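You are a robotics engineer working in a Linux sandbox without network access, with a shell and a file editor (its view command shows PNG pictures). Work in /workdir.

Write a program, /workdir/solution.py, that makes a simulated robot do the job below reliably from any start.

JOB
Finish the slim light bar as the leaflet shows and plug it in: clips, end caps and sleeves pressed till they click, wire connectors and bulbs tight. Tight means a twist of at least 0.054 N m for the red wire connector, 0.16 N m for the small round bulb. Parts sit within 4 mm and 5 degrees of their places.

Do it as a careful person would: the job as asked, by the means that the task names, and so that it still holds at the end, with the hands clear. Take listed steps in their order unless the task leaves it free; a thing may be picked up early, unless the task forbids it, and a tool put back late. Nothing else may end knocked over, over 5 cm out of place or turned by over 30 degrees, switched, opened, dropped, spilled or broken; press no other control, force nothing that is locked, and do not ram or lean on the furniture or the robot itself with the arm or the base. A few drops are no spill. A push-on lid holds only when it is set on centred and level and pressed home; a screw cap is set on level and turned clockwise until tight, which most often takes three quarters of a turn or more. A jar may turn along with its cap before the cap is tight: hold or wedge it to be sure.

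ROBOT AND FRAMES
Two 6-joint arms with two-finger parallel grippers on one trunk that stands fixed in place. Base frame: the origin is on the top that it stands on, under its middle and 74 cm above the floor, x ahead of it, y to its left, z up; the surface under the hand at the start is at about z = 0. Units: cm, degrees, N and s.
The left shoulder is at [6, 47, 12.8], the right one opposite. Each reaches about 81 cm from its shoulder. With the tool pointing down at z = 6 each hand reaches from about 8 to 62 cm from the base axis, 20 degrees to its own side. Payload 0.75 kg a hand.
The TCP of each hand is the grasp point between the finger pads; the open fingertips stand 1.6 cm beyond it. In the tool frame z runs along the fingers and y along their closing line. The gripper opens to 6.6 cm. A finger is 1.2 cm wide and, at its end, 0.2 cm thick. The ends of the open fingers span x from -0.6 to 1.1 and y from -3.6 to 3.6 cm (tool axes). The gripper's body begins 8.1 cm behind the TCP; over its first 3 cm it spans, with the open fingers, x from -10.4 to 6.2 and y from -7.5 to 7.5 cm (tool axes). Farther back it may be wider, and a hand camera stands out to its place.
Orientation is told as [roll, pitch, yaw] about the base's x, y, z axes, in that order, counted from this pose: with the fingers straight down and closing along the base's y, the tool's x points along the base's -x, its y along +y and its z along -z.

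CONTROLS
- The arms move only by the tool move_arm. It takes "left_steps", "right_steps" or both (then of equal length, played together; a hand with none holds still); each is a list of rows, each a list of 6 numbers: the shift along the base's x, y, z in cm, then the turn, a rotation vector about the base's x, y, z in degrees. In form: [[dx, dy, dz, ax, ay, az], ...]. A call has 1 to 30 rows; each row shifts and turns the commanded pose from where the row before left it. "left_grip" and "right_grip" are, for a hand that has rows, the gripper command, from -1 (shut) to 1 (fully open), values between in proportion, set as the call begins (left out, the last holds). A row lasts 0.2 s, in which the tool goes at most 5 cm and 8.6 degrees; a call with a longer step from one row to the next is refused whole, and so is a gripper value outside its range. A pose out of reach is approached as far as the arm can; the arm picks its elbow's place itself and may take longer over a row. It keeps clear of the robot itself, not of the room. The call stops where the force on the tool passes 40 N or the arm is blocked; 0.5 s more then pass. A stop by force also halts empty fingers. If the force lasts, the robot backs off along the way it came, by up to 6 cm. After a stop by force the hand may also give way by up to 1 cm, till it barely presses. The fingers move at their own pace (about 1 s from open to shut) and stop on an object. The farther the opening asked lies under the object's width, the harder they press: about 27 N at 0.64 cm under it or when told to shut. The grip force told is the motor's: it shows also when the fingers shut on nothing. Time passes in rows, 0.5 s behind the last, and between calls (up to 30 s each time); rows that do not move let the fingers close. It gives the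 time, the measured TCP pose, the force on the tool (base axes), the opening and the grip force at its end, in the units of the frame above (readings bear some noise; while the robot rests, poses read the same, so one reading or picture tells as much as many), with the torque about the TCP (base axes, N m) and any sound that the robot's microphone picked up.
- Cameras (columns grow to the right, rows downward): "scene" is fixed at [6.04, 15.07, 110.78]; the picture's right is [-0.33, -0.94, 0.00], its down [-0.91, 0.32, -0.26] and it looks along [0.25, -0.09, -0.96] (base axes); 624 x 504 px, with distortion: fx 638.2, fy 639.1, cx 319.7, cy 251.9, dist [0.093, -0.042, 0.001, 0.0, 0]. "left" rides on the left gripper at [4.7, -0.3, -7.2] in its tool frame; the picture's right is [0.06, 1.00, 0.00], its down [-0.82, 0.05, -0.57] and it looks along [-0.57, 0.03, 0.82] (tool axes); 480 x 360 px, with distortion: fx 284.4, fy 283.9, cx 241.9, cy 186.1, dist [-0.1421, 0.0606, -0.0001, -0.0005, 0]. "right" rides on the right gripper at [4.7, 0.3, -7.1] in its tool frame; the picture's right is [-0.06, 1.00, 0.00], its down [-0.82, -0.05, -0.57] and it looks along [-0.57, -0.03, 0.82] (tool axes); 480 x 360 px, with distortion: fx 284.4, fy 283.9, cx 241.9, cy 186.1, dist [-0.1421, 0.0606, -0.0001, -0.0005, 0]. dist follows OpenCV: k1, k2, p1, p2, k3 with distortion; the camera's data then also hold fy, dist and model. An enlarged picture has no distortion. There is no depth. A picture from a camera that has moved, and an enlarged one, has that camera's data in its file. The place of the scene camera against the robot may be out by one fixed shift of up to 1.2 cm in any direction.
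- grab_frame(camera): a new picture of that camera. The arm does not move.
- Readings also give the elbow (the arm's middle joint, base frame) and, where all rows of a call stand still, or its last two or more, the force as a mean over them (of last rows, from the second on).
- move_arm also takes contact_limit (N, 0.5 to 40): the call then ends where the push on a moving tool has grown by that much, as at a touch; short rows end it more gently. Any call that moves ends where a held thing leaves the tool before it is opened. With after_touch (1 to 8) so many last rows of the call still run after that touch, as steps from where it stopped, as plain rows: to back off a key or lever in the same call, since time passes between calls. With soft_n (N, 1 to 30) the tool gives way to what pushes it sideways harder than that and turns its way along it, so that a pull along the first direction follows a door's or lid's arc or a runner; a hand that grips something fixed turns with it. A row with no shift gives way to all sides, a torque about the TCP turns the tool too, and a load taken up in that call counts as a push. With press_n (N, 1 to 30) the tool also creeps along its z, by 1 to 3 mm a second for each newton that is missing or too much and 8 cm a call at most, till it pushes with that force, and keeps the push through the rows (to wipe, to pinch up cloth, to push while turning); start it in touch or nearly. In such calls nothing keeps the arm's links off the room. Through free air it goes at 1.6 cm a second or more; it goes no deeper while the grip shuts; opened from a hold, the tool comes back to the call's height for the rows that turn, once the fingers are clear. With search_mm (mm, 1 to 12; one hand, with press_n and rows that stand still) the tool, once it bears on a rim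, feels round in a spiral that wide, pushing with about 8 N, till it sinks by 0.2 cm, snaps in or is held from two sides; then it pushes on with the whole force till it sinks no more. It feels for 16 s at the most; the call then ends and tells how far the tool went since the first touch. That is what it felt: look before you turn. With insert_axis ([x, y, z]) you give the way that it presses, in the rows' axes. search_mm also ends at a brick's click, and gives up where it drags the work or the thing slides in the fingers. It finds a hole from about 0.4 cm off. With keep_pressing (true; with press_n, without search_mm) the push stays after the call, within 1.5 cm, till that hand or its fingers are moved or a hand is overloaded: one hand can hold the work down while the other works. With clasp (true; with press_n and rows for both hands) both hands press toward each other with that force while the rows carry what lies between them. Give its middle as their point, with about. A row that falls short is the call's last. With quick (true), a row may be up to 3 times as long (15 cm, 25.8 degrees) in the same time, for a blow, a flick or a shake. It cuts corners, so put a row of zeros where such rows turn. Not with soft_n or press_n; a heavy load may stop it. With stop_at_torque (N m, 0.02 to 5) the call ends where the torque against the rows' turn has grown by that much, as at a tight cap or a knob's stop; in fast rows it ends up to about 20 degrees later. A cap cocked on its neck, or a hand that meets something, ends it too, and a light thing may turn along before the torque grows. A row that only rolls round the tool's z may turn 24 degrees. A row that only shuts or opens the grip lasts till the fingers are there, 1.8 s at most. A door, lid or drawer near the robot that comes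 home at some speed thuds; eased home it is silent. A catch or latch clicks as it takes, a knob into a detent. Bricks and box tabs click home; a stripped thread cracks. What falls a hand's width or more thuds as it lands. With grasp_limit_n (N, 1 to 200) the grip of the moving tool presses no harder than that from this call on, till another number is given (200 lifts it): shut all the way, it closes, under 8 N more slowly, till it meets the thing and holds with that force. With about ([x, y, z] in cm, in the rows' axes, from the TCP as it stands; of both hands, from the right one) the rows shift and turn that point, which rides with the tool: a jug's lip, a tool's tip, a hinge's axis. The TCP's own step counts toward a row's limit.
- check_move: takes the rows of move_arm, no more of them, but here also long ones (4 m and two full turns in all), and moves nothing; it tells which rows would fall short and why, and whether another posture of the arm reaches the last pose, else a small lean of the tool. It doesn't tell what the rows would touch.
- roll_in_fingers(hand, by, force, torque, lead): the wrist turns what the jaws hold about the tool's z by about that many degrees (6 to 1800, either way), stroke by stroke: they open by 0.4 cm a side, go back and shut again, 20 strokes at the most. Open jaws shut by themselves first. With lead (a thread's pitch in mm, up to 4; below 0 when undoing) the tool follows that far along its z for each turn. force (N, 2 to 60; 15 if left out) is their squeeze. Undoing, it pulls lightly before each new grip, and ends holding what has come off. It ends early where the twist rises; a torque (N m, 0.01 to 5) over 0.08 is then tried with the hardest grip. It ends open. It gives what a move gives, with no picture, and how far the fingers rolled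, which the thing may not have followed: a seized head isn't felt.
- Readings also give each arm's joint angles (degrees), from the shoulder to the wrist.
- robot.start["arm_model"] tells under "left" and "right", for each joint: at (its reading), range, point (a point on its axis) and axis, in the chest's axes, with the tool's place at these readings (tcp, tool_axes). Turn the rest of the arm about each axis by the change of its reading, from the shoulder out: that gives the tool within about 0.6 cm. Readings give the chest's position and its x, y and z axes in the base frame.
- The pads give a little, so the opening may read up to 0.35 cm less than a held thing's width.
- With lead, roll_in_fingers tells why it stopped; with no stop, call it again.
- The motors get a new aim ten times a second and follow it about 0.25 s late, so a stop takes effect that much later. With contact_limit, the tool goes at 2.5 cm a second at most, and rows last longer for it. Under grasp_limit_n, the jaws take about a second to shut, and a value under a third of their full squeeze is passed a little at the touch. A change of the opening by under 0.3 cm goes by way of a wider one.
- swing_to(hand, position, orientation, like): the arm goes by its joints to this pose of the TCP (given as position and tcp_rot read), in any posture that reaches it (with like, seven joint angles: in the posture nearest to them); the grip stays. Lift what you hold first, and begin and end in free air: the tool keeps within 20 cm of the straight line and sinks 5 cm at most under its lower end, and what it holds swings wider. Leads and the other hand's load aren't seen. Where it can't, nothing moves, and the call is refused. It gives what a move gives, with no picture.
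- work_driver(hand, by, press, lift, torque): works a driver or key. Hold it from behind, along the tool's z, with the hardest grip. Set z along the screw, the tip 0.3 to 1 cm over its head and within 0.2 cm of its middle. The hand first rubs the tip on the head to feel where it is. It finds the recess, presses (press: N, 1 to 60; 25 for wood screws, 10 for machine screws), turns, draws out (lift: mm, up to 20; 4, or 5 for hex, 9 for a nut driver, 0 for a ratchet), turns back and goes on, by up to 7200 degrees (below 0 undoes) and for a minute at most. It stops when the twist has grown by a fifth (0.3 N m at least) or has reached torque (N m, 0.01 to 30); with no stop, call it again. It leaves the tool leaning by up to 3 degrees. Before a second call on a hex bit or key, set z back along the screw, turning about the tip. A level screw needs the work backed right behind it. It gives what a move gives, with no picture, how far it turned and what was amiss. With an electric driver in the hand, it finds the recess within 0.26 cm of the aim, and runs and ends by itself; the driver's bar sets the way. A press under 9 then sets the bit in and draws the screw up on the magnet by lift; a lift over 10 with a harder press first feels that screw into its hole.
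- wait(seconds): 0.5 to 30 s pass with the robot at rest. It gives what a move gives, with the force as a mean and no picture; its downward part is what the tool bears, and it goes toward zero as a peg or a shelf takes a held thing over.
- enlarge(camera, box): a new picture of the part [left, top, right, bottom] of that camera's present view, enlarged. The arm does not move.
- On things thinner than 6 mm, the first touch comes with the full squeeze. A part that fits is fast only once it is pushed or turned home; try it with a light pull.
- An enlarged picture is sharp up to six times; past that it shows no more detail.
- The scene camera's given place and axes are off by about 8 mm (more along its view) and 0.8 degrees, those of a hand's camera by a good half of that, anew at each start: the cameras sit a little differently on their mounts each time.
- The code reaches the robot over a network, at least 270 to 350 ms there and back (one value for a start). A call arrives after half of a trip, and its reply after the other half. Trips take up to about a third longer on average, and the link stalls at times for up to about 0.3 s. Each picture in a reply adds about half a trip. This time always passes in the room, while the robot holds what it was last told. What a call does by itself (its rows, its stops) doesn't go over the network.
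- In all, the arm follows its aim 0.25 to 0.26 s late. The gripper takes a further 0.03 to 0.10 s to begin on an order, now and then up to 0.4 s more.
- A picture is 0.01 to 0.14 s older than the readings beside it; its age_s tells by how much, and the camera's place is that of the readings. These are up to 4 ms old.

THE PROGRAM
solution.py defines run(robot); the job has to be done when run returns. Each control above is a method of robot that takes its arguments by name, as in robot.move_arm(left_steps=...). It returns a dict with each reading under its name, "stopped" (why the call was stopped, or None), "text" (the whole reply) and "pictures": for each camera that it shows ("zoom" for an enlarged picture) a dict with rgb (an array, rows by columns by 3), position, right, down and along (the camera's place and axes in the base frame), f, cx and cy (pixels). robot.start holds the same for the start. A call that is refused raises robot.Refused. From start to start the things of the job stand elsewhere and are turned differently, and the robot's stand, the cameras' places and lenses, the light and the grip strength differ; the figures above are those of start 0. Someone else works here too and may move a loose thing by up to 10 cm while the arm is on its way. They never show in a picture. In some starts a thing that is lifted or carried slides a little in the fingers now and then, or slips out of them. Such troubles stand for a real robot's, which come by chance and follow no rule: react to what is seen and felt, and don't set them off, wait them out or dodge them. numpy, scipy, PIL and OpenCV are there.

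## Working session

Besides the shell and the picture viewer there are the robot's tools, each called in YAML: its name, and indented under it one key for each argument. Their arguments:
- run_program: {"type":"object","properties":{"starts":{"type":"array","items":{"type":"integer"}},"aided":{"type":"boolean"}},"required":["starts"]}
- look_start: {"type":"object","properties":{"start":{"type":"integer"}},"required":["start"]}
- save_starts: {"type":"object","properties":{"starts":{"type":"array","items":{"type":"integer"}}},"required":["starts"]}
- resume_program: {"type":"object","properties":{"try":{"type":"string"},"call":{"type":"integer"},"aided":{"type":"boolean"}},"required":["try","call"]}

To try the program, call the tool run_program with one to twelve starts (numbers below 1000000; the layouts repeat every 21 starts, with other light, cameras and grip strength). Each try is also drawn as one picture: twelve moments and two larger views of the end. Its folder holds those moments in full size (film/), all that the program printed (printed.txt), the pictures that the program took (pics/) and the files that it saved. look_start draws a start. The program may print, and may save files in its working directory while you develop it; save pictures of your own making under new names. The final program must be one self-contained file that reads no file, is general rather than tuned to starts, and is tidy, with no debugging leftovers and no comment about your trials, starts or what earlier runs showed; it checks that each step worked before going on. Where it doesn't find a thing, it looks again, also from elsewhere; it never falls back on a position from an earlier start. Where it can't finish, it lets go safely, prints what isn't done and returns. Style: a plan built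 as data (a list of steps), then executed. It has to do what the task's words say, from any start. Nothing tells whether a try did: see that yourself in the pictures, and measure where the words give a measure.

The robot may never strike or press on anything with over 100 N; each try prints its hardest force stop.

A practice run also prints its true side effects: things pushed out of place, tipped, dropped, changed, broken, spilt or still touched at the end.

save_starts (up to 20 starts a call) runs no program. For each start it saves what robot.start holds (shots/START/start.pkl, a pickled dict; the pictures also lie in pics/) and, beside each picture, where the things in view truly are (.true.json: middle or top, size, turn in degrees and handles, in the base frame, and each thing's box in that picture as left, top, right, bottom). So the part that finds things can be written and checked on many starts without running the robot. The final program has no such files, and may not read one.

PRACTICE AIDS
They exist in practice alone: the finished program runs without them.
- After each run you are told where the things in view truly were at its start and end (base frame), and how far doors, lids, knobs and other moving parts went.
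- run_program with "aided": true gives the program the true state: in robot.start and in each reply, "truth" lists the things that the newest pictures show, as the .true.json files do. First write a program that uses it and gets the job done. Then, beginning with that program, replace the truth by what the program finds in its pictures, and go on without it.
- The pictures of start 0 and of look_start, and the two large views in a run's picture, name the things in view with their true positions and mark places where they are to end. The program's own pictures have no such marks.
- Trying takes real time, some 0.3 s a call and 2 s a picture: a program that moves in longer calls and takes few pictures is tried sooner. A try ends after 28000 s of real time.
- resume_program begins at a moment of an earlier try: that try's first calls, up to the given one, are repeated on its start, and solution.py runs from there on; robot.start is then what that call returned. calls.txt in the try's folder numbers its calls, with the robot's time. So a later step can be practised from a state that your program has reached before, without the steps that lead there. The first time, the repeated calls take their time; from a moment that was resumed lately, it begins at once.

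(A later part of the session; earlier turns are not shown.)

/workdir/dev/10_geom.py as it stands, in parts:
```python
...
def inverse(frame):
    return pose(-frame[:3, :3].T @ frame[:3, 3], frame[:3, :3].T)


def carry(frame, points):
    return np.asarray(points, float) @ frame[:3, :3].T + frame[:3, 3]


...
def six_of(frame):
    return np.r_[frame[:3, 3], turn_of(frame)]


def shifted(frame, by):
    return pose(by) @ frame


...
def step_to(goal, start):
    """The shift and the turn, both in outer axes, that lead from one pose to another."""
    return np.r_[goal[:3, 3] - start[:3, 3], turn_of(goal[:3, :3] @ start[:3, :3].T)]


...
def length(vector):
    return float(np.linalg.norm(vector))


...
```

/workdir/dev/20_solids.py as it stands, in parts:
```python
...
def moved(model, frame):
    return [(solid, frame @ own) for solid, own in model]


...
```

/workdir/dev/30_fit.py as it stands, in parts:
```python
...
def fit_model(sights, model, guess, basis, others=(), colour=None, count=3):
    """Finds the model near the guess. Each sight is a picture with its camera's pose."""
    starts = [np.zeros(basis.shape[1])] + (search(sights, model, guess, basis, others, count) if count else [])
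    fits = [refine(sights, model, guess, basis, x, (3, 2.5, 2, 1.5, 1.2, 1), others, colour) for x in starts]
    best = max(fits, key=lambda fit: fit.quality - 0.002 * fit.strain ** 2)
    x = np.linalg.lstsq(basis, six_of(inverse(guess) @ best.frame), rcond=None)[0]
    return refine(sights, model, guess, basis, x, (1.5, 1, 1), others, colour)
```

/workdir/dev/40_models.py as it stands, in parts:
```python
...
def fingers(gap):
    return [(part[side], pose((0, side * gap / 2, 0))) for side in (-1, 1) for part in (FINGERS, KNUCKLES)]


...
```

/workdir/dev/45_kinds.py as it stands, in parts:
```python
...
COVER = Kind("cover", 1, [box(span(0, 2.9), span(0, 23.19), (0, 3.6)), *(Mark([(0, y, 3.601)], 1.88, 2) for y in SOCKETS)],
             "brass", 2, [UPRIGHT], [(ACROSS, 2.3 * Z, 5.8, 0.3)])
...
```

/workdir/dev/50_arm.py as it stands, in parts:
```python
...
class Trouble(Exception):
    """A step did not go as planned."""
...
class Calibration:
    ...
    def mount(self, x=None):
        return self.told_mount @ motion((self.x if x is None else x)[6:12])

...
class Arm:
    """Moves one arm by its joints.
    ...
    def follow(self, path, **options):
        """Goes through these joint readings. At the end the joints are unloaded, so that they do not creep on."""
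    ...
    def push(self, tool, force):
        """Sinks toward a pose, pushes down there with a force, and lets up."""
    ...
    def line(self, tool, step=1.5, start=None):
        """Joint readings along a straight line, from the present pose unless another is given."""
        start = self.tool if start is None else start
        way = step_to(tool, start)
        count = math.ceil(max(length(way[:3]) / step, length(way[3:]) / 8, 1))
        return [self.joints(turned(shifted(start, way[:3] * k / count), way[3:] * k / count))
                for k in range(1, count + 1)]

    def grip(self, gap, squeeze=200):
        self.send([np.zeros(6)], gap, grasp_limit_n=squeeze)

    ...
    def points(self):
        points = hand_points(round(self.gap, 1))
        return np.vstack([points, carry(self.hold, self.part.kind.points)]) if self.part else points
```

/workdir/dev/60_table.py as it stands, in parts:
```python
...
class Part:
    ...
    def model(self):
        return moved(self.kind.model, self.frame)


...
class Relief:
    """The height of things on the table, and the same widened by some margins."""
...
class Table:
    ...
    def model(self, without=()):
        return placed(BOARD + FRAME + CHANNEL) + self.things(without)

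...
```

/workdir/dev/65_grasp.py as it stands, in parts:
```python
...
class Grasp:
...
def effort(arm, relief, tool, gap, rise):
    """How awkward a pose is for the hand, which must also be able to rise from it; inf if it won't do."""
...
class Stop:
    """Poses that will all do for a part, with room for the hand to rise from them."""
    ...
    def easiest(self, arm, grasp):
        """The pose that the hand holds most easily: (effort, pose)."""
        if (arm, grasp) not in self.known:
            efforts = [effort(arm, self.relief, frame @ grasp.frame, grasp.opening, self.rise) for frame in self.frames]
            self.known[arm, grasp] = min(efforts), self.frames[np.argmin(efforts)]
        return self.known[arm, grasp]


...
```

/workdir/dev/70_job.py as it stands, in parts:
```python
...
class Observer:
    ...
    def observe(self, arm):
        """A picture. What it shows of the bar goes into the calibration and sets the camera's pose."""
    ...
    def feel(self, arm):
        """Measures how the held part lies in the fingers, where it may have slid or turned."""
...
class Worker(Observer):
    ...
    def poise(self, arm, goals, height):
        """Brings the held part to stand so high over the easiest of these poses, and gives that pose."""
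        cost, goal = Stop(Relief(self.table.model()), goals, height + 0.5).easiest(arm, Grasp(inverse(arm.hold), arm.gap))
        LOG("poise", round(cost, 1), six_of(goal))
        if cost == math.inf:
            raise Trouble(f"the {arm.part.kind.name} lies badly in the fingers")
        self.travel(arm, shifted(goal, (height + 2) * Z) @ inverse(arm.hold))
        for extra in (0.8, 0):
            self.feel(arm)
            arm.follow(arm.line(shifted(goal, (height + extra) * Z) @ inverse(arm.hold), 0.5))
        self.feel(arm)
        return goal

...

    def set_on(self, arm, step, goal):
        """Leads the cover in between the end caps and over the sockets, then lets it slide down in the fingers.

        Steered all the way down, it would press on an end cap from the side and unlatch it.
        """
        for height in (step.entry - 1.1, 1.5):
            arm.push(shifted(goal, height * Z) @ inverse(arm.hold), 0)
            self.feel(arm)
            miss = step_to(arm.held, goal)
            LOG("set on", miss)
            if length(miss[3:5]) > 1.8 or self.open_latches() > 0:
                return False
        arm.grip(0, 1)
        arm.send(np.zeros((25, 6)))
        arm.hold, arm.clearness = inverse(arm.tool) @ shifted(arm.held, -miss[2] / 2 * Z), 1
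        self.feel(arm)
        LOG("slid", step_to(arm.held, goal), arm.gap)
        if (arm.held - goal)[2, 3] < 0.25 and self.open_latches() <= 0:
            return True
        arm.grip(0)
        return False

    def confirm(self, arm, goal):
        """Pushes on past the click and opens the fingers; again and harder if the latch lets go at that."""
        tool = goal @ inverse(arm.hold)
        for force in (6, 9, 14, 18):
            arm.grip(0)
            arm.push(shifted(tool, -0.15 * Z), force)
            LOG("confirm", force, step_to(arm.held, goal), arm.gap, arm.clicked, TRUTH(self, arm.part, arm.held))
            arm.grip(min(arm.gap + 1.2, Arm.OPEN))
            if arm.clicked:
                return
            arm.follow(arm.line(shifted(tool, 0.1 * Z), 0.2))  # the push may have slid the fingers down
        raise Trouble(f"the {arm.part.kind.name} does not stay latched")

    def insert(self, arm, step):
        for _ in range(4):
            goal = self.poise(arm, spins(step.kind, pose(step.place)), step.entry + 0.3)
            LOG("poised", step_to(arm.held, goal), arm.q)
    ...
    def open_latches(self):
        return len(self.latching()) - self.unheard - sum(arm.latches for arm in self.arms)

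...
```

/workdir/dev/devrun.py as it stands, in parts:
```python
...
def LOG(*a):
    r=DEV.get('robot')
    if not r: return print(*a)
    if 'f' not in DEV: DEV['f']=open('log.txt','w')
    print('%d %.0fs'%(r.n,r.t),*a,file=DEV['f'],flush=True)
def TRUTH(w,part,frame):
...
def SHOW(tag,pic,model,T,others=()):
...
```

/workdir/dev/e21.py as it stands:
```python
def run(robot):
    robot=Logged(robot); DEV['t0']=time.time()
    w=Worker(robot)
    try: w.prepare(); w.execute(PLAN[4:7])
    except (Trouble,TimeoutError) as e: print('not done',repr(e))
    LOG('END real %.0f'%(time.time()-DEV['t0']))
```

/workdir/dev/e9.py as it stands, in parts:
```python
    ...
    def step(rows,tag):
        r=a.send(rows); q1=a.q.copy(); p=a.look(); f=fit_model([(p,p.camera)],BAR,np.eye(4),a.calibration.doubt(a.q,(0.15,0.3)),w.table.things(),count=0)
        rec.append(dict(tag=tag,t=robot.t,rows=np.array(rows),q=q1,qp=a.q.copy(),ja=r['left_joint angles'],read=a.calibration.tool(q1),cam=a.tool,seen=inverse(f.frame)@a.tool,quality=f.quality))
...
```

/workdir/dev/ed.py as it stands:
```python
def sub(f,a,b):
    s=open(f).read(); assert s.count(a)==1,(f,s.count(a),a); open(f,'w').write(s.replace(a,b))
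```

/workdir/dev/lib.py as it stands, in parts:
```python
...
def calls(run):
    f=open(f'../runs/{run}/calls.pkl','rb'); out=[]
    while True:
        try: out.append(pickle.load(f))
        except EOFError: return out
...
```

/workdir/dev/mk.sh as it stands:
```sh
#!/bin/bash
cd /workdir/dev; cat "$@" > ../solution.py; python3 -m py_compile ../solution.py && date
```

```bash
cd /workdir/dev; cat 30_fit.py | sed -n 95,233p; cat 60_table.py
```

```text
class Outline:
    """The edges of a model that one picture shows, as points with tangents in the model's frame."""

    def __init__(self, picture, model, in_camera, others=(), spacing=4, border=3):
        self.picture = picture
        eye = inverse(in_camera)[:3, 3]
        rows = [np.zeros((0, 12))]
        for solid, frame in model:
            if solid.weight > 0:
                own_eye = carry(inverse(frame), eye)
                reach = np.clip(length(own_eye - solid.centre), 4, abs(own_eye[2]) + 10)
                for points, tangents, outer in solid.edges(own_eye, spacing * reach / picture.focus[0]):
                    points = carry(frame, points)
                    rows.append(np.c_[points, tangents @ frame[:3, :3].T, points - carry(frame, solid.centre),
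                                      np.tile([outer, solid.weight, len(rows)], (len(points), 1))])
        rows = np.vstack(rows)
        rows = rows[picture.shows(carry(in_camera, rows[:, :3]), border)]
        rows = rows[~hidden(picture.screens, carry(in_camera, rows[:, :3]), np.zeros(3), 0.05)]
        rows = rows[~hidden(model, rows[:, :3], eye)]
        rows = rows[~hidden(others, rows[:, :3], eye)]
        self.points, self.tangents, self.outward = rows[:, :3], rows[:, 3:6], rows[:, 6:9]
        self.outer = rows[:, 9] > 0
        self.edge = rows[:, 11].astype(int)
        self.weights = rows[:, 10] / np.sqrt(1 + np.bincount(self.edge)[self.edge] / 25)

    def linearised(self, in_camera, basis):
        """Pixels, outward edge normals, and how the pixels move with each column of the basis."""
        def at(points):
            return self.picture.project(carry(in_camera, points))
        pixels = at(self.points)
        normals = unit(at(self.points + 0.01 * self.tangents) - pixels) @ np.array([[0, 1], [-1, 0]])
        normals *= np.where(((at(self.points + 0.01 * unit(self.outward)) - pixels) * normals).sum(1) < 0, -1, 1)[:, None]
        rates = [(at(self.points + 1e-3 * (b[:3] + np.cross(np.radians(b[3:]), self.points))) - pixels) * 1e3
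                 for b in basis.T]
        return pixels, normals, np.stack(rates, -1)

    def nearest_edges(self, pixels, normals, reach, colour=None):
        """For each point, the distance along its normal to the likeliest edge, and that edge's strength."""
        steps = np.arange(-2.5 * reach - 2, 2.5 * reach + 2.1, 0.5)
        line = pixels[:, None] + steps[None, :, None] * normals[:, None]
        side = normals[:, None, ::-1] * (1.2, -1.2)
        profile = sum(sampled(self.picture.smooth, line + k * side) for k in (-1, 0, 1)) / 3
        slope = np.linalg.norm(profile[:, 2:] - profile[:, :-2], axis=2)
        before, here, after = slope[:, :-2], slope[:, 1:-1], slope[:, 2:]
        place = steps[2:-2] + 0.25 * (after - before) / np.maximum(2 * here - before - after, 1e-3)
        strength = here ** 2 / (here ** 2 + (0.045 * (profile[:, 2:-2].mean(2) + 25)) ** 2)
        strength *= (here >= before) & (here > after)
        if colour is not None:
            mask = self.picture.colour(colour)
            inside, outside = (sampled(mask, line[:, 2:-2] + k * normals[:, None]) for k in (-2.5, 2.5))
            strength *= np.where(self.outer[:, None], 0.15 + 0.85 * inside * (1 - 0.7 * outside), 0.3 + 0.7 * inside)
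        best = (strength * np.exp(-0.5 * np.minimum(np.abs(place / reach), 9) ** 2)).argmax(1)
        rows = np.arange(len(pixels))
        return np.clip(place[rows, best], steps[0], steps[-1]), strength[rows, best]


@dataclass
class Fit:
    frame: np.ndarray  # the model's pose
    extent: float  # a weighted count of the edge points that should show
    support: float  # the same of those that were found
    information: np.ndarray  # what the edges tell of a small motion in the model's frame
    strain: float = 0.0  # how far it lies from the guess, in standard deviations

    @property
    def quality(self):
        return self.support / max(self.extent, 1e-9)


def refine(sights, model, guess, basis, start, reaches, others=(), colour=None):
    """Pulls the model onto the nearest edges. The pose is guess @ motion(basis @ x), x about 1 in size."""
    x = np.array(start, float)
    for index, reach in enumerate(reaches):
        frame = guess @ motion(basis @ x)
        if index % 3 == 0:
            around = moved(others, inverse(frame))
            outlines = [Outline(picture, model, inverse(camera) @ frame, around) for picture, camera in sights]
        parts = []
        for outline, (_, camera) in zip(outlines, sights):
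            if len(outline.points):
                pixels, normals, rates = outline.linearised(inverse(camera) @ frame, np.eye(6))
                offsets, strengths = outline.nearest_edges(pixels, normals, reach, colour)
                parts.append(np.c_[np.einsum("ni,nik->nk", normals, rates), offsets, strengths, outline.weights])
        if not parts:
            return Fit(guess, 0, 0, np.zeros((6, 6)))
        parts = np.vstack(parts)
        slopes, offsets, strengths, weights = parts[:, :6], parts[:, 6], parts[:, 7], parts[:, 8]
        rates, step = slopes @ basis, np.zeros(len(x))
        for _ in range(4):
            trust = 0.5 * weights * strengths / (1 + ((offsets - rates @ step) / (0.8 * reach)) ** 2) ** 2
            normal = rates.T @ (rates * trust[:, None]) + np.eye(len(x))
            step = np.linalg.solve(normal, rates.T @ (trust * offsets) - x)
        x += step
    support = float(weights @ (strengths * np.exp(-0.5 * (offsets - rates @ step) ** 2)))
    return Fit(guess @ motion(basis @ x), weights.sum(), support, slopes.T @ (slopes * trust[:, None]), length(x))


def search(sights, model, guess, basis, others=(), count=3):
    """Tries many poses against blurred edges, ever finer, and gives the best few that differ."""
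    random = np.random.default_rng(0)
    views = []
    for picture, camera in sights:
        outline = Outline(picture, model, inverse(camera) @ guess, moved(others, inverse(guess)), border=-10)
        if len(outline.points):
            pick = random.choice(len(outline.points), 250, p=outline.weights / outline.weights.sum())
            pixels, normals, rates = (a[pick] for a in outline.linearised(inverse(camera) @ guess, basis))
            doubled = np.c_[normals[:, 0] ** 2 - normals[:, 1] ** 2, 2 * normals.prod(1)]
            views.append((picture, pixels, rates, doubled))
    if not views:
        return []
    rates = np.vstack([view[2].reshape(-1, basis.shape[1]) for view in views])
    power, axes = np.linalg.eigh(rates.T @ rates / len(rates))
    spread = np.sqrt(np.maximum(power, 1e-9))  # pixels for each unit of x, along these axes
    xs = random.normal(size=(4000, len(power))) * 1.2
    blur = float(np.clip(round(spread.max() / 4), 2, 6))
    while True:
        score = -0.002 * (xs ** 2).sum(1)
        for picture, pixels, rates, doubled in views:
            spots = pixels + (xs @ rates.reshape(-1, len(power)).T).reshape(len(xs), -1, 2)
            score += np.einsum("hnk,nk->h", sampled(picture.directions(blur), spots), doubled) / len(pixels)
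        best = []
        for x in xs[np.argsort(-score)[:300]]:
            if len(best) < 25 and all(length((x - b) @ axes * spread) > 0.7 * blur for b in best):
                best.append(x)
        if blur < 1.5:
            return best[:count]
        noise = random.normal(size=(len(best), 1500 // len(best), len(power))) * np.minimum(0.6 * blur / spread, 0.6)
        noise[:, 0] = 0
        xs = (np.array(best)[:, None] + noise @ axes.T).reshape(-1, len(power))
        blur = round(blur * 0.7, 1)


def fit_model(sights, model, guess, basis, others=(), colour=None, count=3):
    """Finds the model near the guess. Each sight is a picture with its camera's pose."""
    starts = [np.zeros(basis.shape[1])] + (search(sights, model, guess, basis, others, count) if count else [])
    fits = [refine(sights, model, guess, basis, x, (3, 2.5, 2, 1.5, 1.2, 1), others, colour) for x in starts]
    best = max(fits, key=lambda fit: fit.quality - 0.002 * fit.strain ** 2)
    x = np.linalg.lstsq(basis, six_of(inverse(guess) @ best.frame), rcond=None)[0]
    return refine(sights, model, guess, basis, x, (1.5, 1, 1), others, colour)


# ---------------------------------------------------------------- what stands on the table

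@dataclass(eq=False)
class Part:
    kind: Kind
    frame: np.ndarray
    trust: float  # how well its last picture bore it out, from 0 to 1
    state: str = "loose"  # or "held", "fitted", "lost"

    @property
    def middle(self):
        return carry(self.frame, self.kind.middle)

    @property
    def model(self):
        return moved(self.kind.model, self.frame)


def disc(radius):
    return cv2.getStructuringElement(cv2.MORPH_ELLIPSE, (2 * round(radius) + 1,) * 2)


class Relief:
    """The height of things on the table, and the same widened by some margins."""
    CELL, CORNER, SHAPE = 0.2, np.array([-60, -80]), (600, 800)

    def __init__(self, model):
        self.maps = {0: np.zeros(self.SHAPE, np.float32)}
        bodies = [carry(frame, solid.corners) for solid, frame in model if isinstance(solid, Solid)]
        for corners in sorted(bodies, key=lambda corners: corners[:, 2].max()):
            cells = ((corners[:, 1::-1] - self.CORNER[::-1]) / self.CELL).round().astype(np.int32)
            cv2.fillConvexPoly(self.maps[0], cv2.convexHull(cells), float(corners[:, 2].max()))

    def height(self, points, margin=0):
        if margin not in self.maps:
            self.maps[margin] = cv2.dilate(self.maps[0], disc(margin / self.CELL))
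        cells = np.clip(((points[..., :2] - self.CORNER) / self.CELL).round().astype(int), 0, np.subtract(self.SHAPE, 1))
        return self.maps[margin][cells[..., 0], cells[..., 1]]

    def headroom(self, points, margin=0):
        return float((points[..., 2] - self.height(points, margin)).min())


class Table:
    """All that is known to stand on the table, in the bar's frame."""
    CELL = 0.4

    def __init__(self, base, shoulders):
        self.base = base  # the robot's base
        feet = [Round(x, y, z, radius, weight=0) for x, y, _ in shoulders for z, radius in (((0, 2.5), 11.5), ((0, 16), 8.5))]
        self.robot = placed(feet + [Round(0, 0, (0, 8), 6, weight=0), Round(0, 0, (0, 90), 3, weight=0)], base)
        self.fixtures = []  # a model of the leaflet and of heaps
        self.parts = []
        self.floors = Relief(placed([BOARD[0], FRAME[0]]))
        xs, ys = np.arange(-4, 76, self.CELL), np.arange(-62, 62, self.CELL)
        self.grid = np.dstack(np.meshgrid(xs, ys, indexing="ij")) + base[:2, 3]
        self.ground = self.floors.height(self.grid)
        self.clutter = np.zeros(self.ground.shape, bool)

    def of(self, kind, state):
        return [part for part in self.parts if part.kind is kind and part.state == state]

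    def missing(self, kind):
        return kind.count - sum(part.kind is kind for part in self.parts)

    def things(self, without=()):
        """A model of everything but the bar and its board."""
        parts = [part for part in self.parts if part.state != "held" and part not in without]
        return self.robot + self.fixtures + [item for part in parts for item in part.model]

    def model(self, without=()):
        return placed(BOARD + FRAME + CHANNEL) + self.things(without)

    def find_leaflet(self, pictures):
        sights = [(picture, picture.camera) for picture in pictures]
        fits = [fit_model(sights, LEAFLET, pose((19, y, 0)), np.diag([1.2, 2.5, 0.01, 0.01, 0.3, 2]), count=1)
                for y in range(-16, 17, 8)]
        self.fixtures += placed(LEAFLET_ROOM, max(fits, key=lambda fit: fit.quality).frame)

    def vote(self, pictures, colour, level, others=()):
        """For each cell of the table, how far the pictures agree on this colour at this height over it."""
        total, weight = 0, 0.25
        for picture in pictures:
            free = ~picture.covered(others, inverse(picture.camera), 1)
            found, seen = from_above(picture, np.dstack([picture.colour(colour), free]), self.grid, self.ground + level)
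            near = seen * found[..., 1] * 15 / np.linalg.norm(self.grid - picture.camera[:2, 3], axis=2).clip(15)
            total, weight = total + near * found[..., 0], weight + near
        return np.float32(total / weight)

    def find_clutter(self, pictures):
        """Big patches that are not bare table: a cloth, the floor beyond the edge."""
        covered = np.uint8((self.vote(pictures, "bare", 0) < 0.2) & (self.ground == 0))
        self.clutter = cv2.dilate(cv2.erode(covered, disc(4.5 / self.CELL)), disc(5.5 / self.CELL)) > 0
        cloth = np.uint8(self.clutter & (self.vote(pictures, "yellow", 4) > 0.4))
        count, patches = cv2.connectedComponents(cv2.morphologyEx(cloth, cv2.MORPH_CLOSE, disc(1 / self.CELL)))
        for cells in (self.grid[patches == patch] for patch in range(1, count)):
            if len(cells) * self.CELL ** 2 > 50:
                rim = cells[ConvexHull(cells).vertices]
                self.fixtures += placed([Solid([(x, y, z) for x, y in rim for z in (0, 7)], 0)])

    def likely_spots(self, kind, pictures, others, count):
        """Where the pictures agree on a patch of the part's colour and size, as (x, y, yaw)."""
        share = self.vote(pictures, kind.colour, carry(kind.resting(0, 0, 0), kind.middle)[2], others) * ~self.clutter
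        half = np.array({COVER: (2.9, 23.2), BULB: (2.3, 2.3), SLEEVE: (2.9, 2.9), CAP: (1.6, 1.6)}.get(kind, (0.8, 0.8)))
        reach = np.arange(-round((half.max() + 3) / self.CELL), round((half.max() + 3) / self.CELL) + 1) * self.CELL
        around = np.dstack(np.meshgrid(reach, reach, indexing="ij"))
        yaws = np.arange(-90, 90, 3) if kind is COVER else [0]
        scores = []
        for yaw in yaws:
            outside = ((np.abs(around @ turn_z(yaw)[:2, :2]) - half).max(2) if kind is COVER
                       else np.linalg.norm(around, axis=2) - half[0])
            inner = (outside <= 0) & (outside > (-1.1 if kind is SLEEVE else -9))
            rim = (outside > 1) & (outside < 2.5) | (outside < -1.7) & (kind is SLEEVE)
            scores.append(cv2.filter2D(share, -1, inner / inner.sum() - rim / rim.sum(), borderType=cv2.BORDER_CONSTANT))
        score, yaw = np.max(scores, 0), np.take(yaws, np.argmax(scores, 0))
        spots = []
        while len(spots) < count and score.max() > 0.05:
            best = np.unravel_index(score.argmax(), score.shape)
            spots.append((*self.grid[best], yaw[best]))
            score[np.linalg.norm(self.grid - self.grid[best], axis=2) < half[0] + 1.6] = 0
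        return spots

    def leeway(self, kind, frame, shift, spin):
        """A basis for how a part may lie off this resting pose: more if it lies across an edge."""
        points = carry(frame, kind.points)
        foot = points[points[:, 2] < points[:, 2].min() + 1]
        step = self.floors.height(foot, 0.4).max() > self.floors.height(foot).min()
        lying = kind.turns == 0 and frame[2, 2] < 0.7
        slender = kind in (BULB, CONNECTOR) and not lying  # it would fall over if it leant
        tilt = 9 if step and not slender else 5 if lying else 0.6
        tilts = (min(tilt, 1.5), tilt) if kind is COVER else (tilt, tilt)
        spread = np.diag([shift, shift, 0.3 if step else 0.07, *tilts, spin if kind.turns or lying else 0.01])
        return adjoint(inverse(frame) @ pose(carry(frame, kind.middle))) @ spread

    def judge(self, kind, pictures, others, guess, shift=0.4, spin=8):
        """Fits a part near the guess. Gives it with how far it is to be believed."""
        place = carry(guess, kind.middle)
        others = [(solid, frame) for solid, frame in others
                  if length(carry(frame, solid.centre) - place) < (solid.radius or 0) + kind.radius + 12]
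        fit = fit_model([(picture, picture.camera) for picture in pictures], kind.model, guess,
                        self.leeway(kind, guess, shift, spin), others, count=1)
        inside, spill, area = 0, 0, 5
        for picture in pictures:
            in_camera, eye = inverse(picture.camera), picture.camera[:3, 3]
            around = round(1.5 * picture.focus[0] / length(eye - place))
            own, near, far = (picture.covered(kind.model, in_camera @ fit.frame, margin) & (picture.clear() > 0)
                              for margin in (0, 2, around))
            nearer = [item for item in others if hidden([item], carry(fit.frame, kind.points), eye, -0.1).any()]
            own, far = own & ~picture.covered(nearer, in_camera, 1), far & ~picture.covered(others, in_camera, 1)
            colour = picture.colour(kind.colour)
            inside, spill, area = inside + colour[own].sum(), spill + colour[far & ~near].sum(), area + own.sum()
        match = min(inside / area / (0.3 if kind is SLEEVE else 0.6), 1) ** 0.5 * (1 - min(0.7 * spill / area, 0.5))
        within_cover = sum(solid.holds(carry(inverse(frame) @ fit.frame, kind.points), 0.1).mean()
                           for solid, frame in others if solid is COVER.solids[0])
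        trust = fit.quality * match * fit.support / (fit.support + 3) - 0.003 * fit.strain ** 2 - 3 * within_cover
        return Part(kind, fit.frame, trust)

    def identify(self, kind, pictures, others, spot):
        """The best fit of a part near this spot, over all its ways to lie."""
        place = np.array([*spot[:2], float(self.floors.height(np.array(spot[:2])))])
        pictures = sorted((p for p in pictures if p.sees(place + kind.middle, others) or kind is COVER),
                          key=lambda p: length(p.camera[:3, 3] - place))[:6 if kind is COVER else 3]
        parts = []
        for rest, rotation in enumerate(kind.rests):
            upright = turn(rotation)[2, 2] ** 2 > 0.9
            yaws = [spot[2]] if kind is COVER else [0] if upright and not kind.turns else range(0, 180 if upright else 360, 20)
            guesses = [slide(pictures, kind, kind.resting(*place, yaw, rest)) for yaw in yaws]
            for rank, (_, guess) in enumerate(sorted(guesses, key=lambda item: -item[0])):
                if rank < (2 if upright else 3) or 0.3 < max(part.trust for part in parts) < 0.55:
                    parts.append(self.judge(kind, pictures, others, guess, spin=2 if kind is COVER else 8))
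                    parts[-1].trust -= 0.02 if rest else 0
        self.last_all = parts
        best = max(parts, key=lambda part: part.trust)
        best.trust = best.trust if len(pictures) > 1 else min(best.trust, 0.45)  # one picture may mislead
        return best

    def find(self, kind, pictures):
        """Adds the parts of this kind that are not known yet, as far as the pictures show them."""
        wanted = self.missing(kind)
        others, found = self.model()[1:], []
        for spot in self.likely_spots(kind, pictures, others, wanted + 4):
            if sum(part.trust > 0.55 for part in found) < wanted:
                part = self.identify(kind, pictures, others, spot)
                if all(length(part.middle - other.middle) > min(kind.radius, 3) for other in found):
                    found.append(part)
        found.sort(key=lambda part: -part.trust)
        self.last = found
        self.parts += [part for part in found[:wanted] if part.trust > 0.4]


def slide(pictures, kind, guess):
    """Slides a part over the table to where its outline best meets the edges: the score and that pose."""
    steps = np.linspace(-1, 1, 11) * np.clip(0.6 * kind.radius, 0.8, 2.5)
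    shifts = np.array(list(product(steps, steps)))
    score = np.zeros(len(shifts))
    for picture in pictures:
        in_camera = inverse(picture.camera) @ guess
        outline = Outline(picture, kind.model, in_camera, spacing=3)
        if len(outline.points):
            pixels, normals, rates = outline.linearised(in_camera, np.r_[guess[:2, :3].T, np.zeros((3, 2))])
            blur = int(np.clip(0.7 * np.abs(rates).max() * (steps[1] - steps[0]), 1, 5))
            found = sampled(picture.directions(blur), pixels + np.einsum("nik,hk->hni", rates, shifts))
            doubled = np.c_[normals[:, 0] ** 2 - normals[:, 1] ** 2, 2 * normals.prod(1)]
            score += np.einsum("hnk,nk,n->h", found, doubled, outline.weights) / (outline.weights.sum() + 10)
    return score.max(), shifted(guess, (*shifts[score.argmax()], 0))
```

```bash
cd /workdir/runs; for d in */; do if [ -f $d/log.txt ]; then n=$(grep -c "left the tool\|held thing" $d/log.txt); if [ $n -gt 0 ]; then echo "== $d"; grep -E "left the tool|held thing" $d/log.txt | cut -c1-220 | head -4; fi; fi; done; cat ../dev/t53.py
```

```text
== 024_start0/
198 432s       >> move_arm {'stopped': 'stopped in row 6 (left hand): the held thing left the tool; the commanded pose is now the measured one'}
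== 025_start0/
204 451s       >> move_arm {'stopped': 'stopped in row 7 (left hand): the held thing left the tool; the commanded pose is now the measured one'}
== 027_start0/
155 388s       >> move_arm {'stopped': 'stopped in row 28 (left hand): the held thing left the tool; the commanded pose is now the measured one'}
168 425s       >> move_arm {'stopped': 'stopped in row 30 (left hand): the held thing left the tool; the commanded pose is now the measured one'}
== 036_start9/
721 1661s       >> move_arm {'stopped': 'stopped in row 7 (right hand): the held thing left the tool; the commanded pose is now the measured one'}
721 1661s TROUBLE the arm was stopped: stopped in row 7 (right hand): the held thing left the tool; the commanded pose is now the measured one
== 050_start34/
288 689s       >> move_arm {'stopped': 'stopped in row 11 (right hand): the held thing left the tool; the commanded pose is now the measured one'}
== 052_start34/
346 805s       >> move_arm {'stopped': 'stopped in row 11 (right hand): the held thing left the tool; the commanded pose is now the measured one'}
346 805s TROUBLE the right arm did not finish a move: stopped in row 11 (right hand): the held thing left the tool; the commanded pose is now the measured one
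== 053_start34/
298 703s       >> move_arm {'stopped': 'stopped in row 2 (right hand): the held thing left the tool; the commanded pose is now the measured one'}
298 703s TROUBLE the right arm did not finish a move: stopped in row 2 (right hand): the held thing left the tool; the commanded pose is now the measured one
== 054_start40/
161 356s       >> move_arm {'stopped': 'stopped in row 9 (right hand): the held thing left the tool; the commanded pose is now the measured one'}
161 356s TROUBLE the right arm did not finish a move: stopped in row 9 (right hand): the held thing left the tool; the commanded pose is now the measured one
== 054_start53/
451 925s       >> move_arm {'stopped': 'stopped in row 10 (left hand): the held thing left the tool; the commanded pose is now the measured one'}
451 925s TROUBLE the left arm did not finish a move: stopped in row 10 (left hand): the held thing left the tool; the commanded pose is now the measured one
== 054_start55/
156 412s       >> move_arm {'stopped': 'stopped in row 30 (right hand): the held thing left the tool; the commanded pose is now the measured one'}
156 412s TROUBLE the right arm did not finish a move: stopped in row 30 (right hand): the held thing left the tool; the commanded pose is now the measured one
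exec(open('lib.py').read())
run=sys.argv[1]; C=calls(run); st=C[0][2]
for i in range(int(sys.argv[2]),int(sys.argv[3])+1):
    n,kw,r=C[i]
    if n!='move_arm': print(i,n); continue
    side='left' if 'left_steps' in kw else 'right'; rows=np.array(kw[side+'_steps']); L=Linkage(st['arm_model'][side],np.array(st['chest position']))
    print(i,side,len(rows),rows.sum(0),{k:v for k,v in kw.items() if 'steps' not in k},'t',r['t'],r[side+'_position'],r[side+'_tcp_rot'],r[side+'_joint angles'],L.joints(read_pose(r,side)),r[side+'_force'],r[side+'_finger_gap'],{k:v for k,v in r.items() if not k.startswith(('left_','right_','chest')) and k not in('truth','t') and v})
```

```bash
cd /workdir/dev; cat > t57.py <<'E'
exec(open('lib.py').read())
for run,k in (('052_start34',346),('054_start53',451),('054_start55',156),('054_start40',161)):
    C=calls(run); st=C[0][2]; off=0
    if run.startswith(('050','052','053')): off=278
    print('==',run)
    for i in range(k-off-9,k-off+2):
        n,kw,r=C[i]
        cov=[t for t in r.get('truth',[]) if 'cover' in t['name'] and 'centre' in t]
        c=(cov[0]['centre'],cov[0].get('yaw'),cov[0].get('tilt')) if cov else ''
        if n!='move_arm': print(i,n,c); continue
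        side='left' if 'left_steps' in kw else 'right'; rows=np.array(kw[side+'_steps'])
        print(i,side,len(rows),rows.sum(0),'max',np.abs(rows).max(0),{k:v for k,v in kw.items() if 'steps' not in k},'t',r['t'],r[side+'_position'],r[side+'_tcp_rot'],r[side+'_finger_gap'],r[side+'_grasp_force'],r.get('heard'),r['stopped'] and r['stopped'][:22])
E
python3 t57.py
```

```text
== 052_start34
59 right 6 [-0.04 -0.09 -1.35 -1.15 -0.68  0.35] max [0.11 0.08 1.23 1.41 0.55 0.23] {'right_grip': 1.0} t 787.4 [25.41, -1.06, 12.22] [0.7, -1.0, 88.4] 6.58 0.1 None None
60 grab_frame ([25.6, -1.7, 2.7], -90.0, 0)
61 right 8 [-0.02  0.09 -5.    0.55 -0.02 -0.36] max [0.21 0.16 1.27 1.25 0.65 0.22] {} t 790.8 [25.19, -1.14, 7.01] [0.8, -1.4, 87.9] 6.58 0.2 None None
62 grab_frame ([25.6, -1.7, 2.7], -90.0, 0)
63 right 6 [ 0.08  0.08 -0.42  0.11 -0.19  0.01] max [0.1  0.27 1.3  1.33 0.5  0.15] {'right_grip': 1.0} t 793.9 [25.32, -1.12, 6.69] [0.5, -1.5, 88.3] 6.58 0.0 None None
64 right 10 [ 0.04  0.1  -2.64 -0.   -0.   -0.2 ] max [0.18 0.27 1.24 1.29 0.65 0.23] {} t 796.8 [25.35, -1.05, 4.29] [0.4, -1.6, 87.9] 6.58 0.1 None None
65 right 1 [0. 0. 0. 0. 0. 0.] max [0. 0. 0. 0. 0. 0.] {'grasp_limit_n': 200, 'right_grip': -1.0} t 798.6 [25.34, -1.05, 4.29] [0.4, -1.6, 87.9] 5.77 22.8 None None
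66 right 6 [-0.05 -0.1   3.1  -0.   -0.04  0.07] max [0.1  0.24 1.5  1.3  0.61 0.15] {} t 800.6 [25.24, -1.25, 6.6] [0.8, -0.8, 88.0] 5.77 22.6 None None
67 grab_frame ([25.5, -1.9, 5.0], -90.0, 1)
68 right 16 [10.23  0.09  5.05  0.46 -0.49  0.52] max [2.6  0.31 2.   2.06 1.12 0.18] {} t 804.8 [32.03, -0.52, 13.68] [1.3, -0.5, 89.0] 0.01 17.7 None stopped in row 11 (rig
69 right 1 [0. 0. 0. 0. 0. 0.] max [0. 0. 0. 0. 0. 0.] {'grasp_limit_n': 200, 'right_grip': -1.0} t 805.9 [31.94, -0.58, 13.73] [1.3, -0.5, 89.0] 0.01 18.2 None None
== 054_start53
442 left 6 [-0.11  0.24 -0.57 -0.8   0.66  0.06] max [0.06 0.15 0.55 0.89 0.38 0.14] {'left_grip': 1.0} t 907.6 [17.26, 8.77, 11.46] [1.5, 2.6, -111.0] 6.6 0.0 None None
443 grab_frame ([17.8, 8.0, 2.5], 67.0, 3)
444 left 7 [ 0.47 -0.08 -4.21  0.2   0.54  0.21] max [0.16 0.26 1.41 1.19 0.44 0.11] {} t 910.7 [17.67, 8.74, 7.17] [0.7, 2.8, -110.8] 6.6 0.0 None None
445 grab_frame ([17.8, 8.0, 2.5], 67.0, 3)
446 left 7 [ 0.06  0.05 -0.44  0.04 -0.82  0.13] max [0.15 0.24 0.91 1.23 0.3  0.04] {'left_grip': 1.0} t 913.8 [17.76, 8.9, 6.69] [1.5, 3.0, -110.4] 6.6 0.0 None None
447 left 11 [ 0.29 -0.11 -3.18 -0.04 -0.11  0.02] max [0.04 0.37 0.94 1.25 0.29 0.29] {} t 916.8 [18.02, 8.84, 3.58] [1.7, 2.9, -110.5] 6.6 0.0 None None
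448 left 1 [0. 0. 0. 0. 0. 0.] max [0. 0. 0. 0. 0. 0.] {'grasp_limit_n': 200, 'left_grip': -1.0} t 918.6 [18.05, 8.86, 3.59] [1.7, 2.9, -110.5] 5.75 32.8 None None
449 left 6 [-0.03  0.04  3.02 -0.1   0.06 -0.13] max [0.08 0.32 1.5  1.33 0.28 0.29] {} t 920.6 [18.0, 8.92, 6.27] [1.3, 3.2, -110.5] 5.75 33.1 None None
450 grab_frame ([17.8, 8.1, 5.2], 67.0, 3)
451 left 15 [17.89  0.26  5.24 -1.11  3.73 22.81] max [4.06 0.57 2.   1.9  0.87 5.1 ] {} t 924.6 [27.82, 7.41, 11.78] [-1.2, 2.8, -97.6] 0.01 25.6 None stopped in row 10 (lef
452 left 1 [0. 0. 0. 0. 0. 0.] max [0. 0. 0. 0. 0. 0.] {'grasp_limit_n': 200, 'left_grip': -1.0} t 925.7 [27.71, 7.46, 11.78] [-1.2, 2.8, -97.7] 0.01 25.6 None None
== 054_start55
147 right 17 [-10.67  24.17   2.74  -0.    -0.27  60.31] max [2.18 3.56 2.01 1.14 1.48 8.39] {'right_grip': 1.0} t 388.9 [25.34, -1.16, 12.1] [1.2, -0.6, 88.5] 6.61 0.0 None None
148 grab_frame ([25.7, -1.8, 2.7], -90.0, 0)
149 right 8 [ 0.11  0.09 -4.91  0.94 -0.2  -0.26] max [0.02 0.24 1.24 1.25 0.66 0.06] {} t 392.4 [25.35, -1.1, 7.19] [1.1, -1.5, 88.3] 6.61 0.1 None None
150 grab_frame ([25.7, -1.8, 2.7], -90.0, 0)
151 right 7 [ 0.03 -0.02 -0.53 -0.14 -0.17 -0.02] max [0.14 0.21 1.24 1.33 0.54 0.13] {'right_grip': 1.0} t 396.0 [25.44, -1.17, 6.64] [0.8, -1.5, 88.4] 6.61 0.0 None None
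152 right 10 [ 0.02  0.08 -2.65 -0.06 -0.01 -0.11] max [0.23 0.24 1.24 1.3  0.59 0.1 ] {} t 398.9 [25.38, -1.21, 3.86] [0.8, -1.2, 88.3] 6.61 0.0 None None
153 right 1 [0. 0. 0. 0. 0. 0.] max [0. 0. 0. 0. 0. 0.] {'grasp_limit_n': 200, 'right_grip': -1.0} t 400.7 [25.39, -1.2, 3.87] [0.8, -1.2, 88.3] 5.78 32.2 None None
154 right 6 [-0.05 -0.08  2.96 -0.04 -0.01  0.13] max [0.11 0.26 1.5  1.29 0.59 0.07] {} t 402.7 [25.29, -1.39, 6.2] [1.1, -0.5, 88.4] 5.78 32.1 None None
155 grab_frame ([25.6, -2.0, 5.0], -90.0, 1)
156 right 30 [   8.66   -0.09    7.06   -1.32    5.02 -150.47] max [0.48 0.15 2.   1.93 0.87 8.29] {} t 411.5 [33.94, -1.04, 14.82] [0.0, 1.2, -61.9] 0.03 24.4 None stopped in row 30 (rig
157 right 1 [0. 0. 0. 0. 0. 0.] max [0. 0. 0. 0. 0. 0.] {'grasp_limit_n': 200, 'right_grip': -1.0} t 412.6 [33.94, -1.03, 14.83] [0.1, 1.2, -61.9] 0.03 24.4 None None
== 054_start40
152 right 7 [ 0.07  0.09 -1.2   0.15  0.08 -0.16] max [0.06 0.13 1.42 1.18 0.92 0.36] {} t 341.4 [35.65, -1.02, 10.97] [0.6, -2.9, 91.0] 5.78 22.5 None None
153 grab_frame ([35.8, -1.5, 8.9], -90.0, 0)
154 right 6 [ 0.01 -0.02 -0.89 -0.1   0.23  0.04] max [0.01 0.18 1.41 1.3  0.9  0.08] {} t 344.3 [35.62, -1.05, 10.23] [0.8, -3.0, 91.0] 5.78 22.0 None None
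155 grab_frame ([35.7, -1.5, 8.2], -90.0, 1)
156 right 12 [ 0.06  0.04 -1.5  -0.05  0.25  0.02] max [0.07 0.18 1.41 1.17 0.89 0.1 ] {} t 348.3 [35.72, -1.06, 8.55] [0.9, -3.1, 90.9] 5.78 22.3 None None
157 grab_frame ([35.8, -1.6, 6.5], -90.0, 1)
158 right 10 [ 0.02  0.05 -1.25  0.01  0.05 -0.08] max [0.24 0.14 1.51 1.18 0.89 0.33] {} t 352.0 [35.63, -1.1, 7.31] [1.2, -2.8, 91.2] 5.78 22.9 None None
159 grab_frame ([35.7, -1.6, 5.3], -90.0, 1)
160 right 1 [0. 0. 0. 0. 0. 0.] max [0. 0. 0. 0. 0. 0.] {'grasp_limit_n': 1, 'right_grip': -1.0} t 353.8 [35.68, -1.05, 7.29] [1.1, -3.0, 91.1] 5.81 2.3 None None
161 right 25 [0. 0. 0. 0. 0. 0.] max [0. 0. 0. 0. 0. 0.] {} t 356.3 [35.86, -1.05, 7.39] [0.9, -3.2, 91.0] 5.18 3.0 None stopped in row 9 (righ
162 right 1 [0. 0. 0. 0. 0. 0.] max [0. 0. 0. 0. 0. 0.] {'grasp_limit_n': 200, 'right_grip': -1.0} t 357.8 [35.81, -1.09, 7.46] [1.0, -3.2, 91.1] 0.01 16.7 None None
```

```bash
cd /workdir/dev; mkdir -p bak7; cp [0-9]*.py devrun.py bak7/; cat 10_geom.py | grep -E "^def |^[A-Z]"; python3 - <<'E'
from ed import sub
s=open('70_job.py').read()
a=s.index('    def set_on(self'); b=s.index('    def confirm(self')
s=s[:a]+'''    def set_on(self, arm, step, goal):
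        """Leads the cover in between the end caps and lets it slide down from there. Tells whether it got home.

        Steered all the way down, it would press on an end cap from the side and unlatch it.
        """
        for height in (step.entry - 1.1, 1.9, 0.6):
            arm.push(shifted(goal, height * Z) @ inverse(arm.hold), 0)
            self.feel(arm)
            LOG("set on", step_to(arm.held, goal), TRUTH(self, arm.part, arm.held))
            if length(step_to(arm.held, goal)[3:5]) > 1.8 or self.open_latches() > 0:
                return False
            hold, arm.hold = arm.hold, inverse(arm.tool) @ goal
            arm.grip(Arm.OPEN)
            frame = self.settled(arm, goal)
            if carry(inverse(goal) @ frame, COVER.points)[:, 2].max() < COVER.points[:, 2].max() + 0.45:
                return True
            arm.follow(arm.line(frame @ inverse(hold), 0.5))
            arm.grip(0)
            arm.hold, arm.clearness = hold, 1
            self.feel(arm)
            arm.follow(arm.line(shifted(goal, (frame - goal)[2, 3] * Z + 0.4 * Z) @ inverse(arm.hold), 0.25))
            self.feel(arm)
        return False

    def settled(self, arm, goal):
        """Where the cover has come to rest: at home, or caught on the rails or the sockets."""
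        picture = self.observe(arm)
        picture.screens = moved(fingers(arm.gap), inverse(arm.calibration.mount()))
        fits = [fit_model([(picture, picture.camera)], COVER.model, shifted(goal, height * Z),
                          np.diag([0.15, 0.1, 0.35, 1, 2, 0.3]), self.table.model(), count=1) for height in (0, 1, 2.2)]
        fit = max(fits, key=lambda fit: fit.quality)
        LOG("   settled", [("%.2f/%.0f" % (f.quality, f.support), step_to(f.frame, goal)) for f in fits], TRUTH(self, arm.part, fit.frame))
        SHOW("settled", picture, COVER.model, inverse(picture.camera) @ fit.frame, moved(self.table.model(), inverse(fit.frame)))
        if fit.quality < 0.4:
            raise Trouble("the cover is not seen on the bar")
        return fit.frame

'''+s[b:]
open('70_job.py','w').write(s)
sub('70_job.py','''        cost, goal = Stop(Relief(self.table.model()), goals, height + 0.5).easiest(arm, Grasp(inverse(arm.hold), arm.gap))
        LOG("poise", round(cost, 1), six_of(goal))
        if cost == math.inf:
''','''        relief, opening = Relief(self.table.model()), Grasp(inverse(arm.hold), arm.gap).opening
        costs = [effort(arm, relief, goal @ inverse(arm.hold), opening, height + 0.5)
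                 + math.radians(length(step_to(goal, arm.held)[3:])) * arm.part.kind.radius / 40 for goal in goals]
        goal = goals[np.argmin(costs)]
        LOG("poise", round(min(costs), 1), six_of(goal))
        if min(costs) == math.inf:
''')
E
sed -n 1,97p 10_geom.py | grep -A8 "def step_to"; ./mk.sh [0-9]*.py devrun.py e21.py
```

```text
X, Y, Z = np.eye(3)
DOWN = np.diag([-1.0, 1.0, -1.0])  # the tool's axes with the fingers down, closing along y
def turn(vector):
def turn_y(angle):
def turn_z(angle):
def turn_of(rotation):
def pose(place=(0, 0, 0), rotation=None):
def inverse(frame):
def carry(frame, points):
def motion(six):
def six_of(frame):
def shifted(frame, by):
def turned(frame, vector, about=None):
def step_to(goal, start):
def adjoint(frame):
def length(vector):
def unit(vectors):
def angle_between(a, b):
def aligning(a, b):
def heading(vector):
def wrapped(angle, period=360):
def step_to(goal, start):
    """The shift and the turn, both in outer axes, that lead from one pose to another."""
    return np.r_[goal[:3, 3] - start[:3, 3], turn_of(goal[:3, :3] @ start[:3, :3].T)]


def adjoint(frame):
    """Maps a small motion told in the frame's own axes to the same motion told outside it."""
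    rotation, place = frame[:3, :3], frame[:3, 3]
    lever = np.cross(place, rotation.T).T * math.pi / 180
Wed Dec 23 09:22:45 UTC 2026
```

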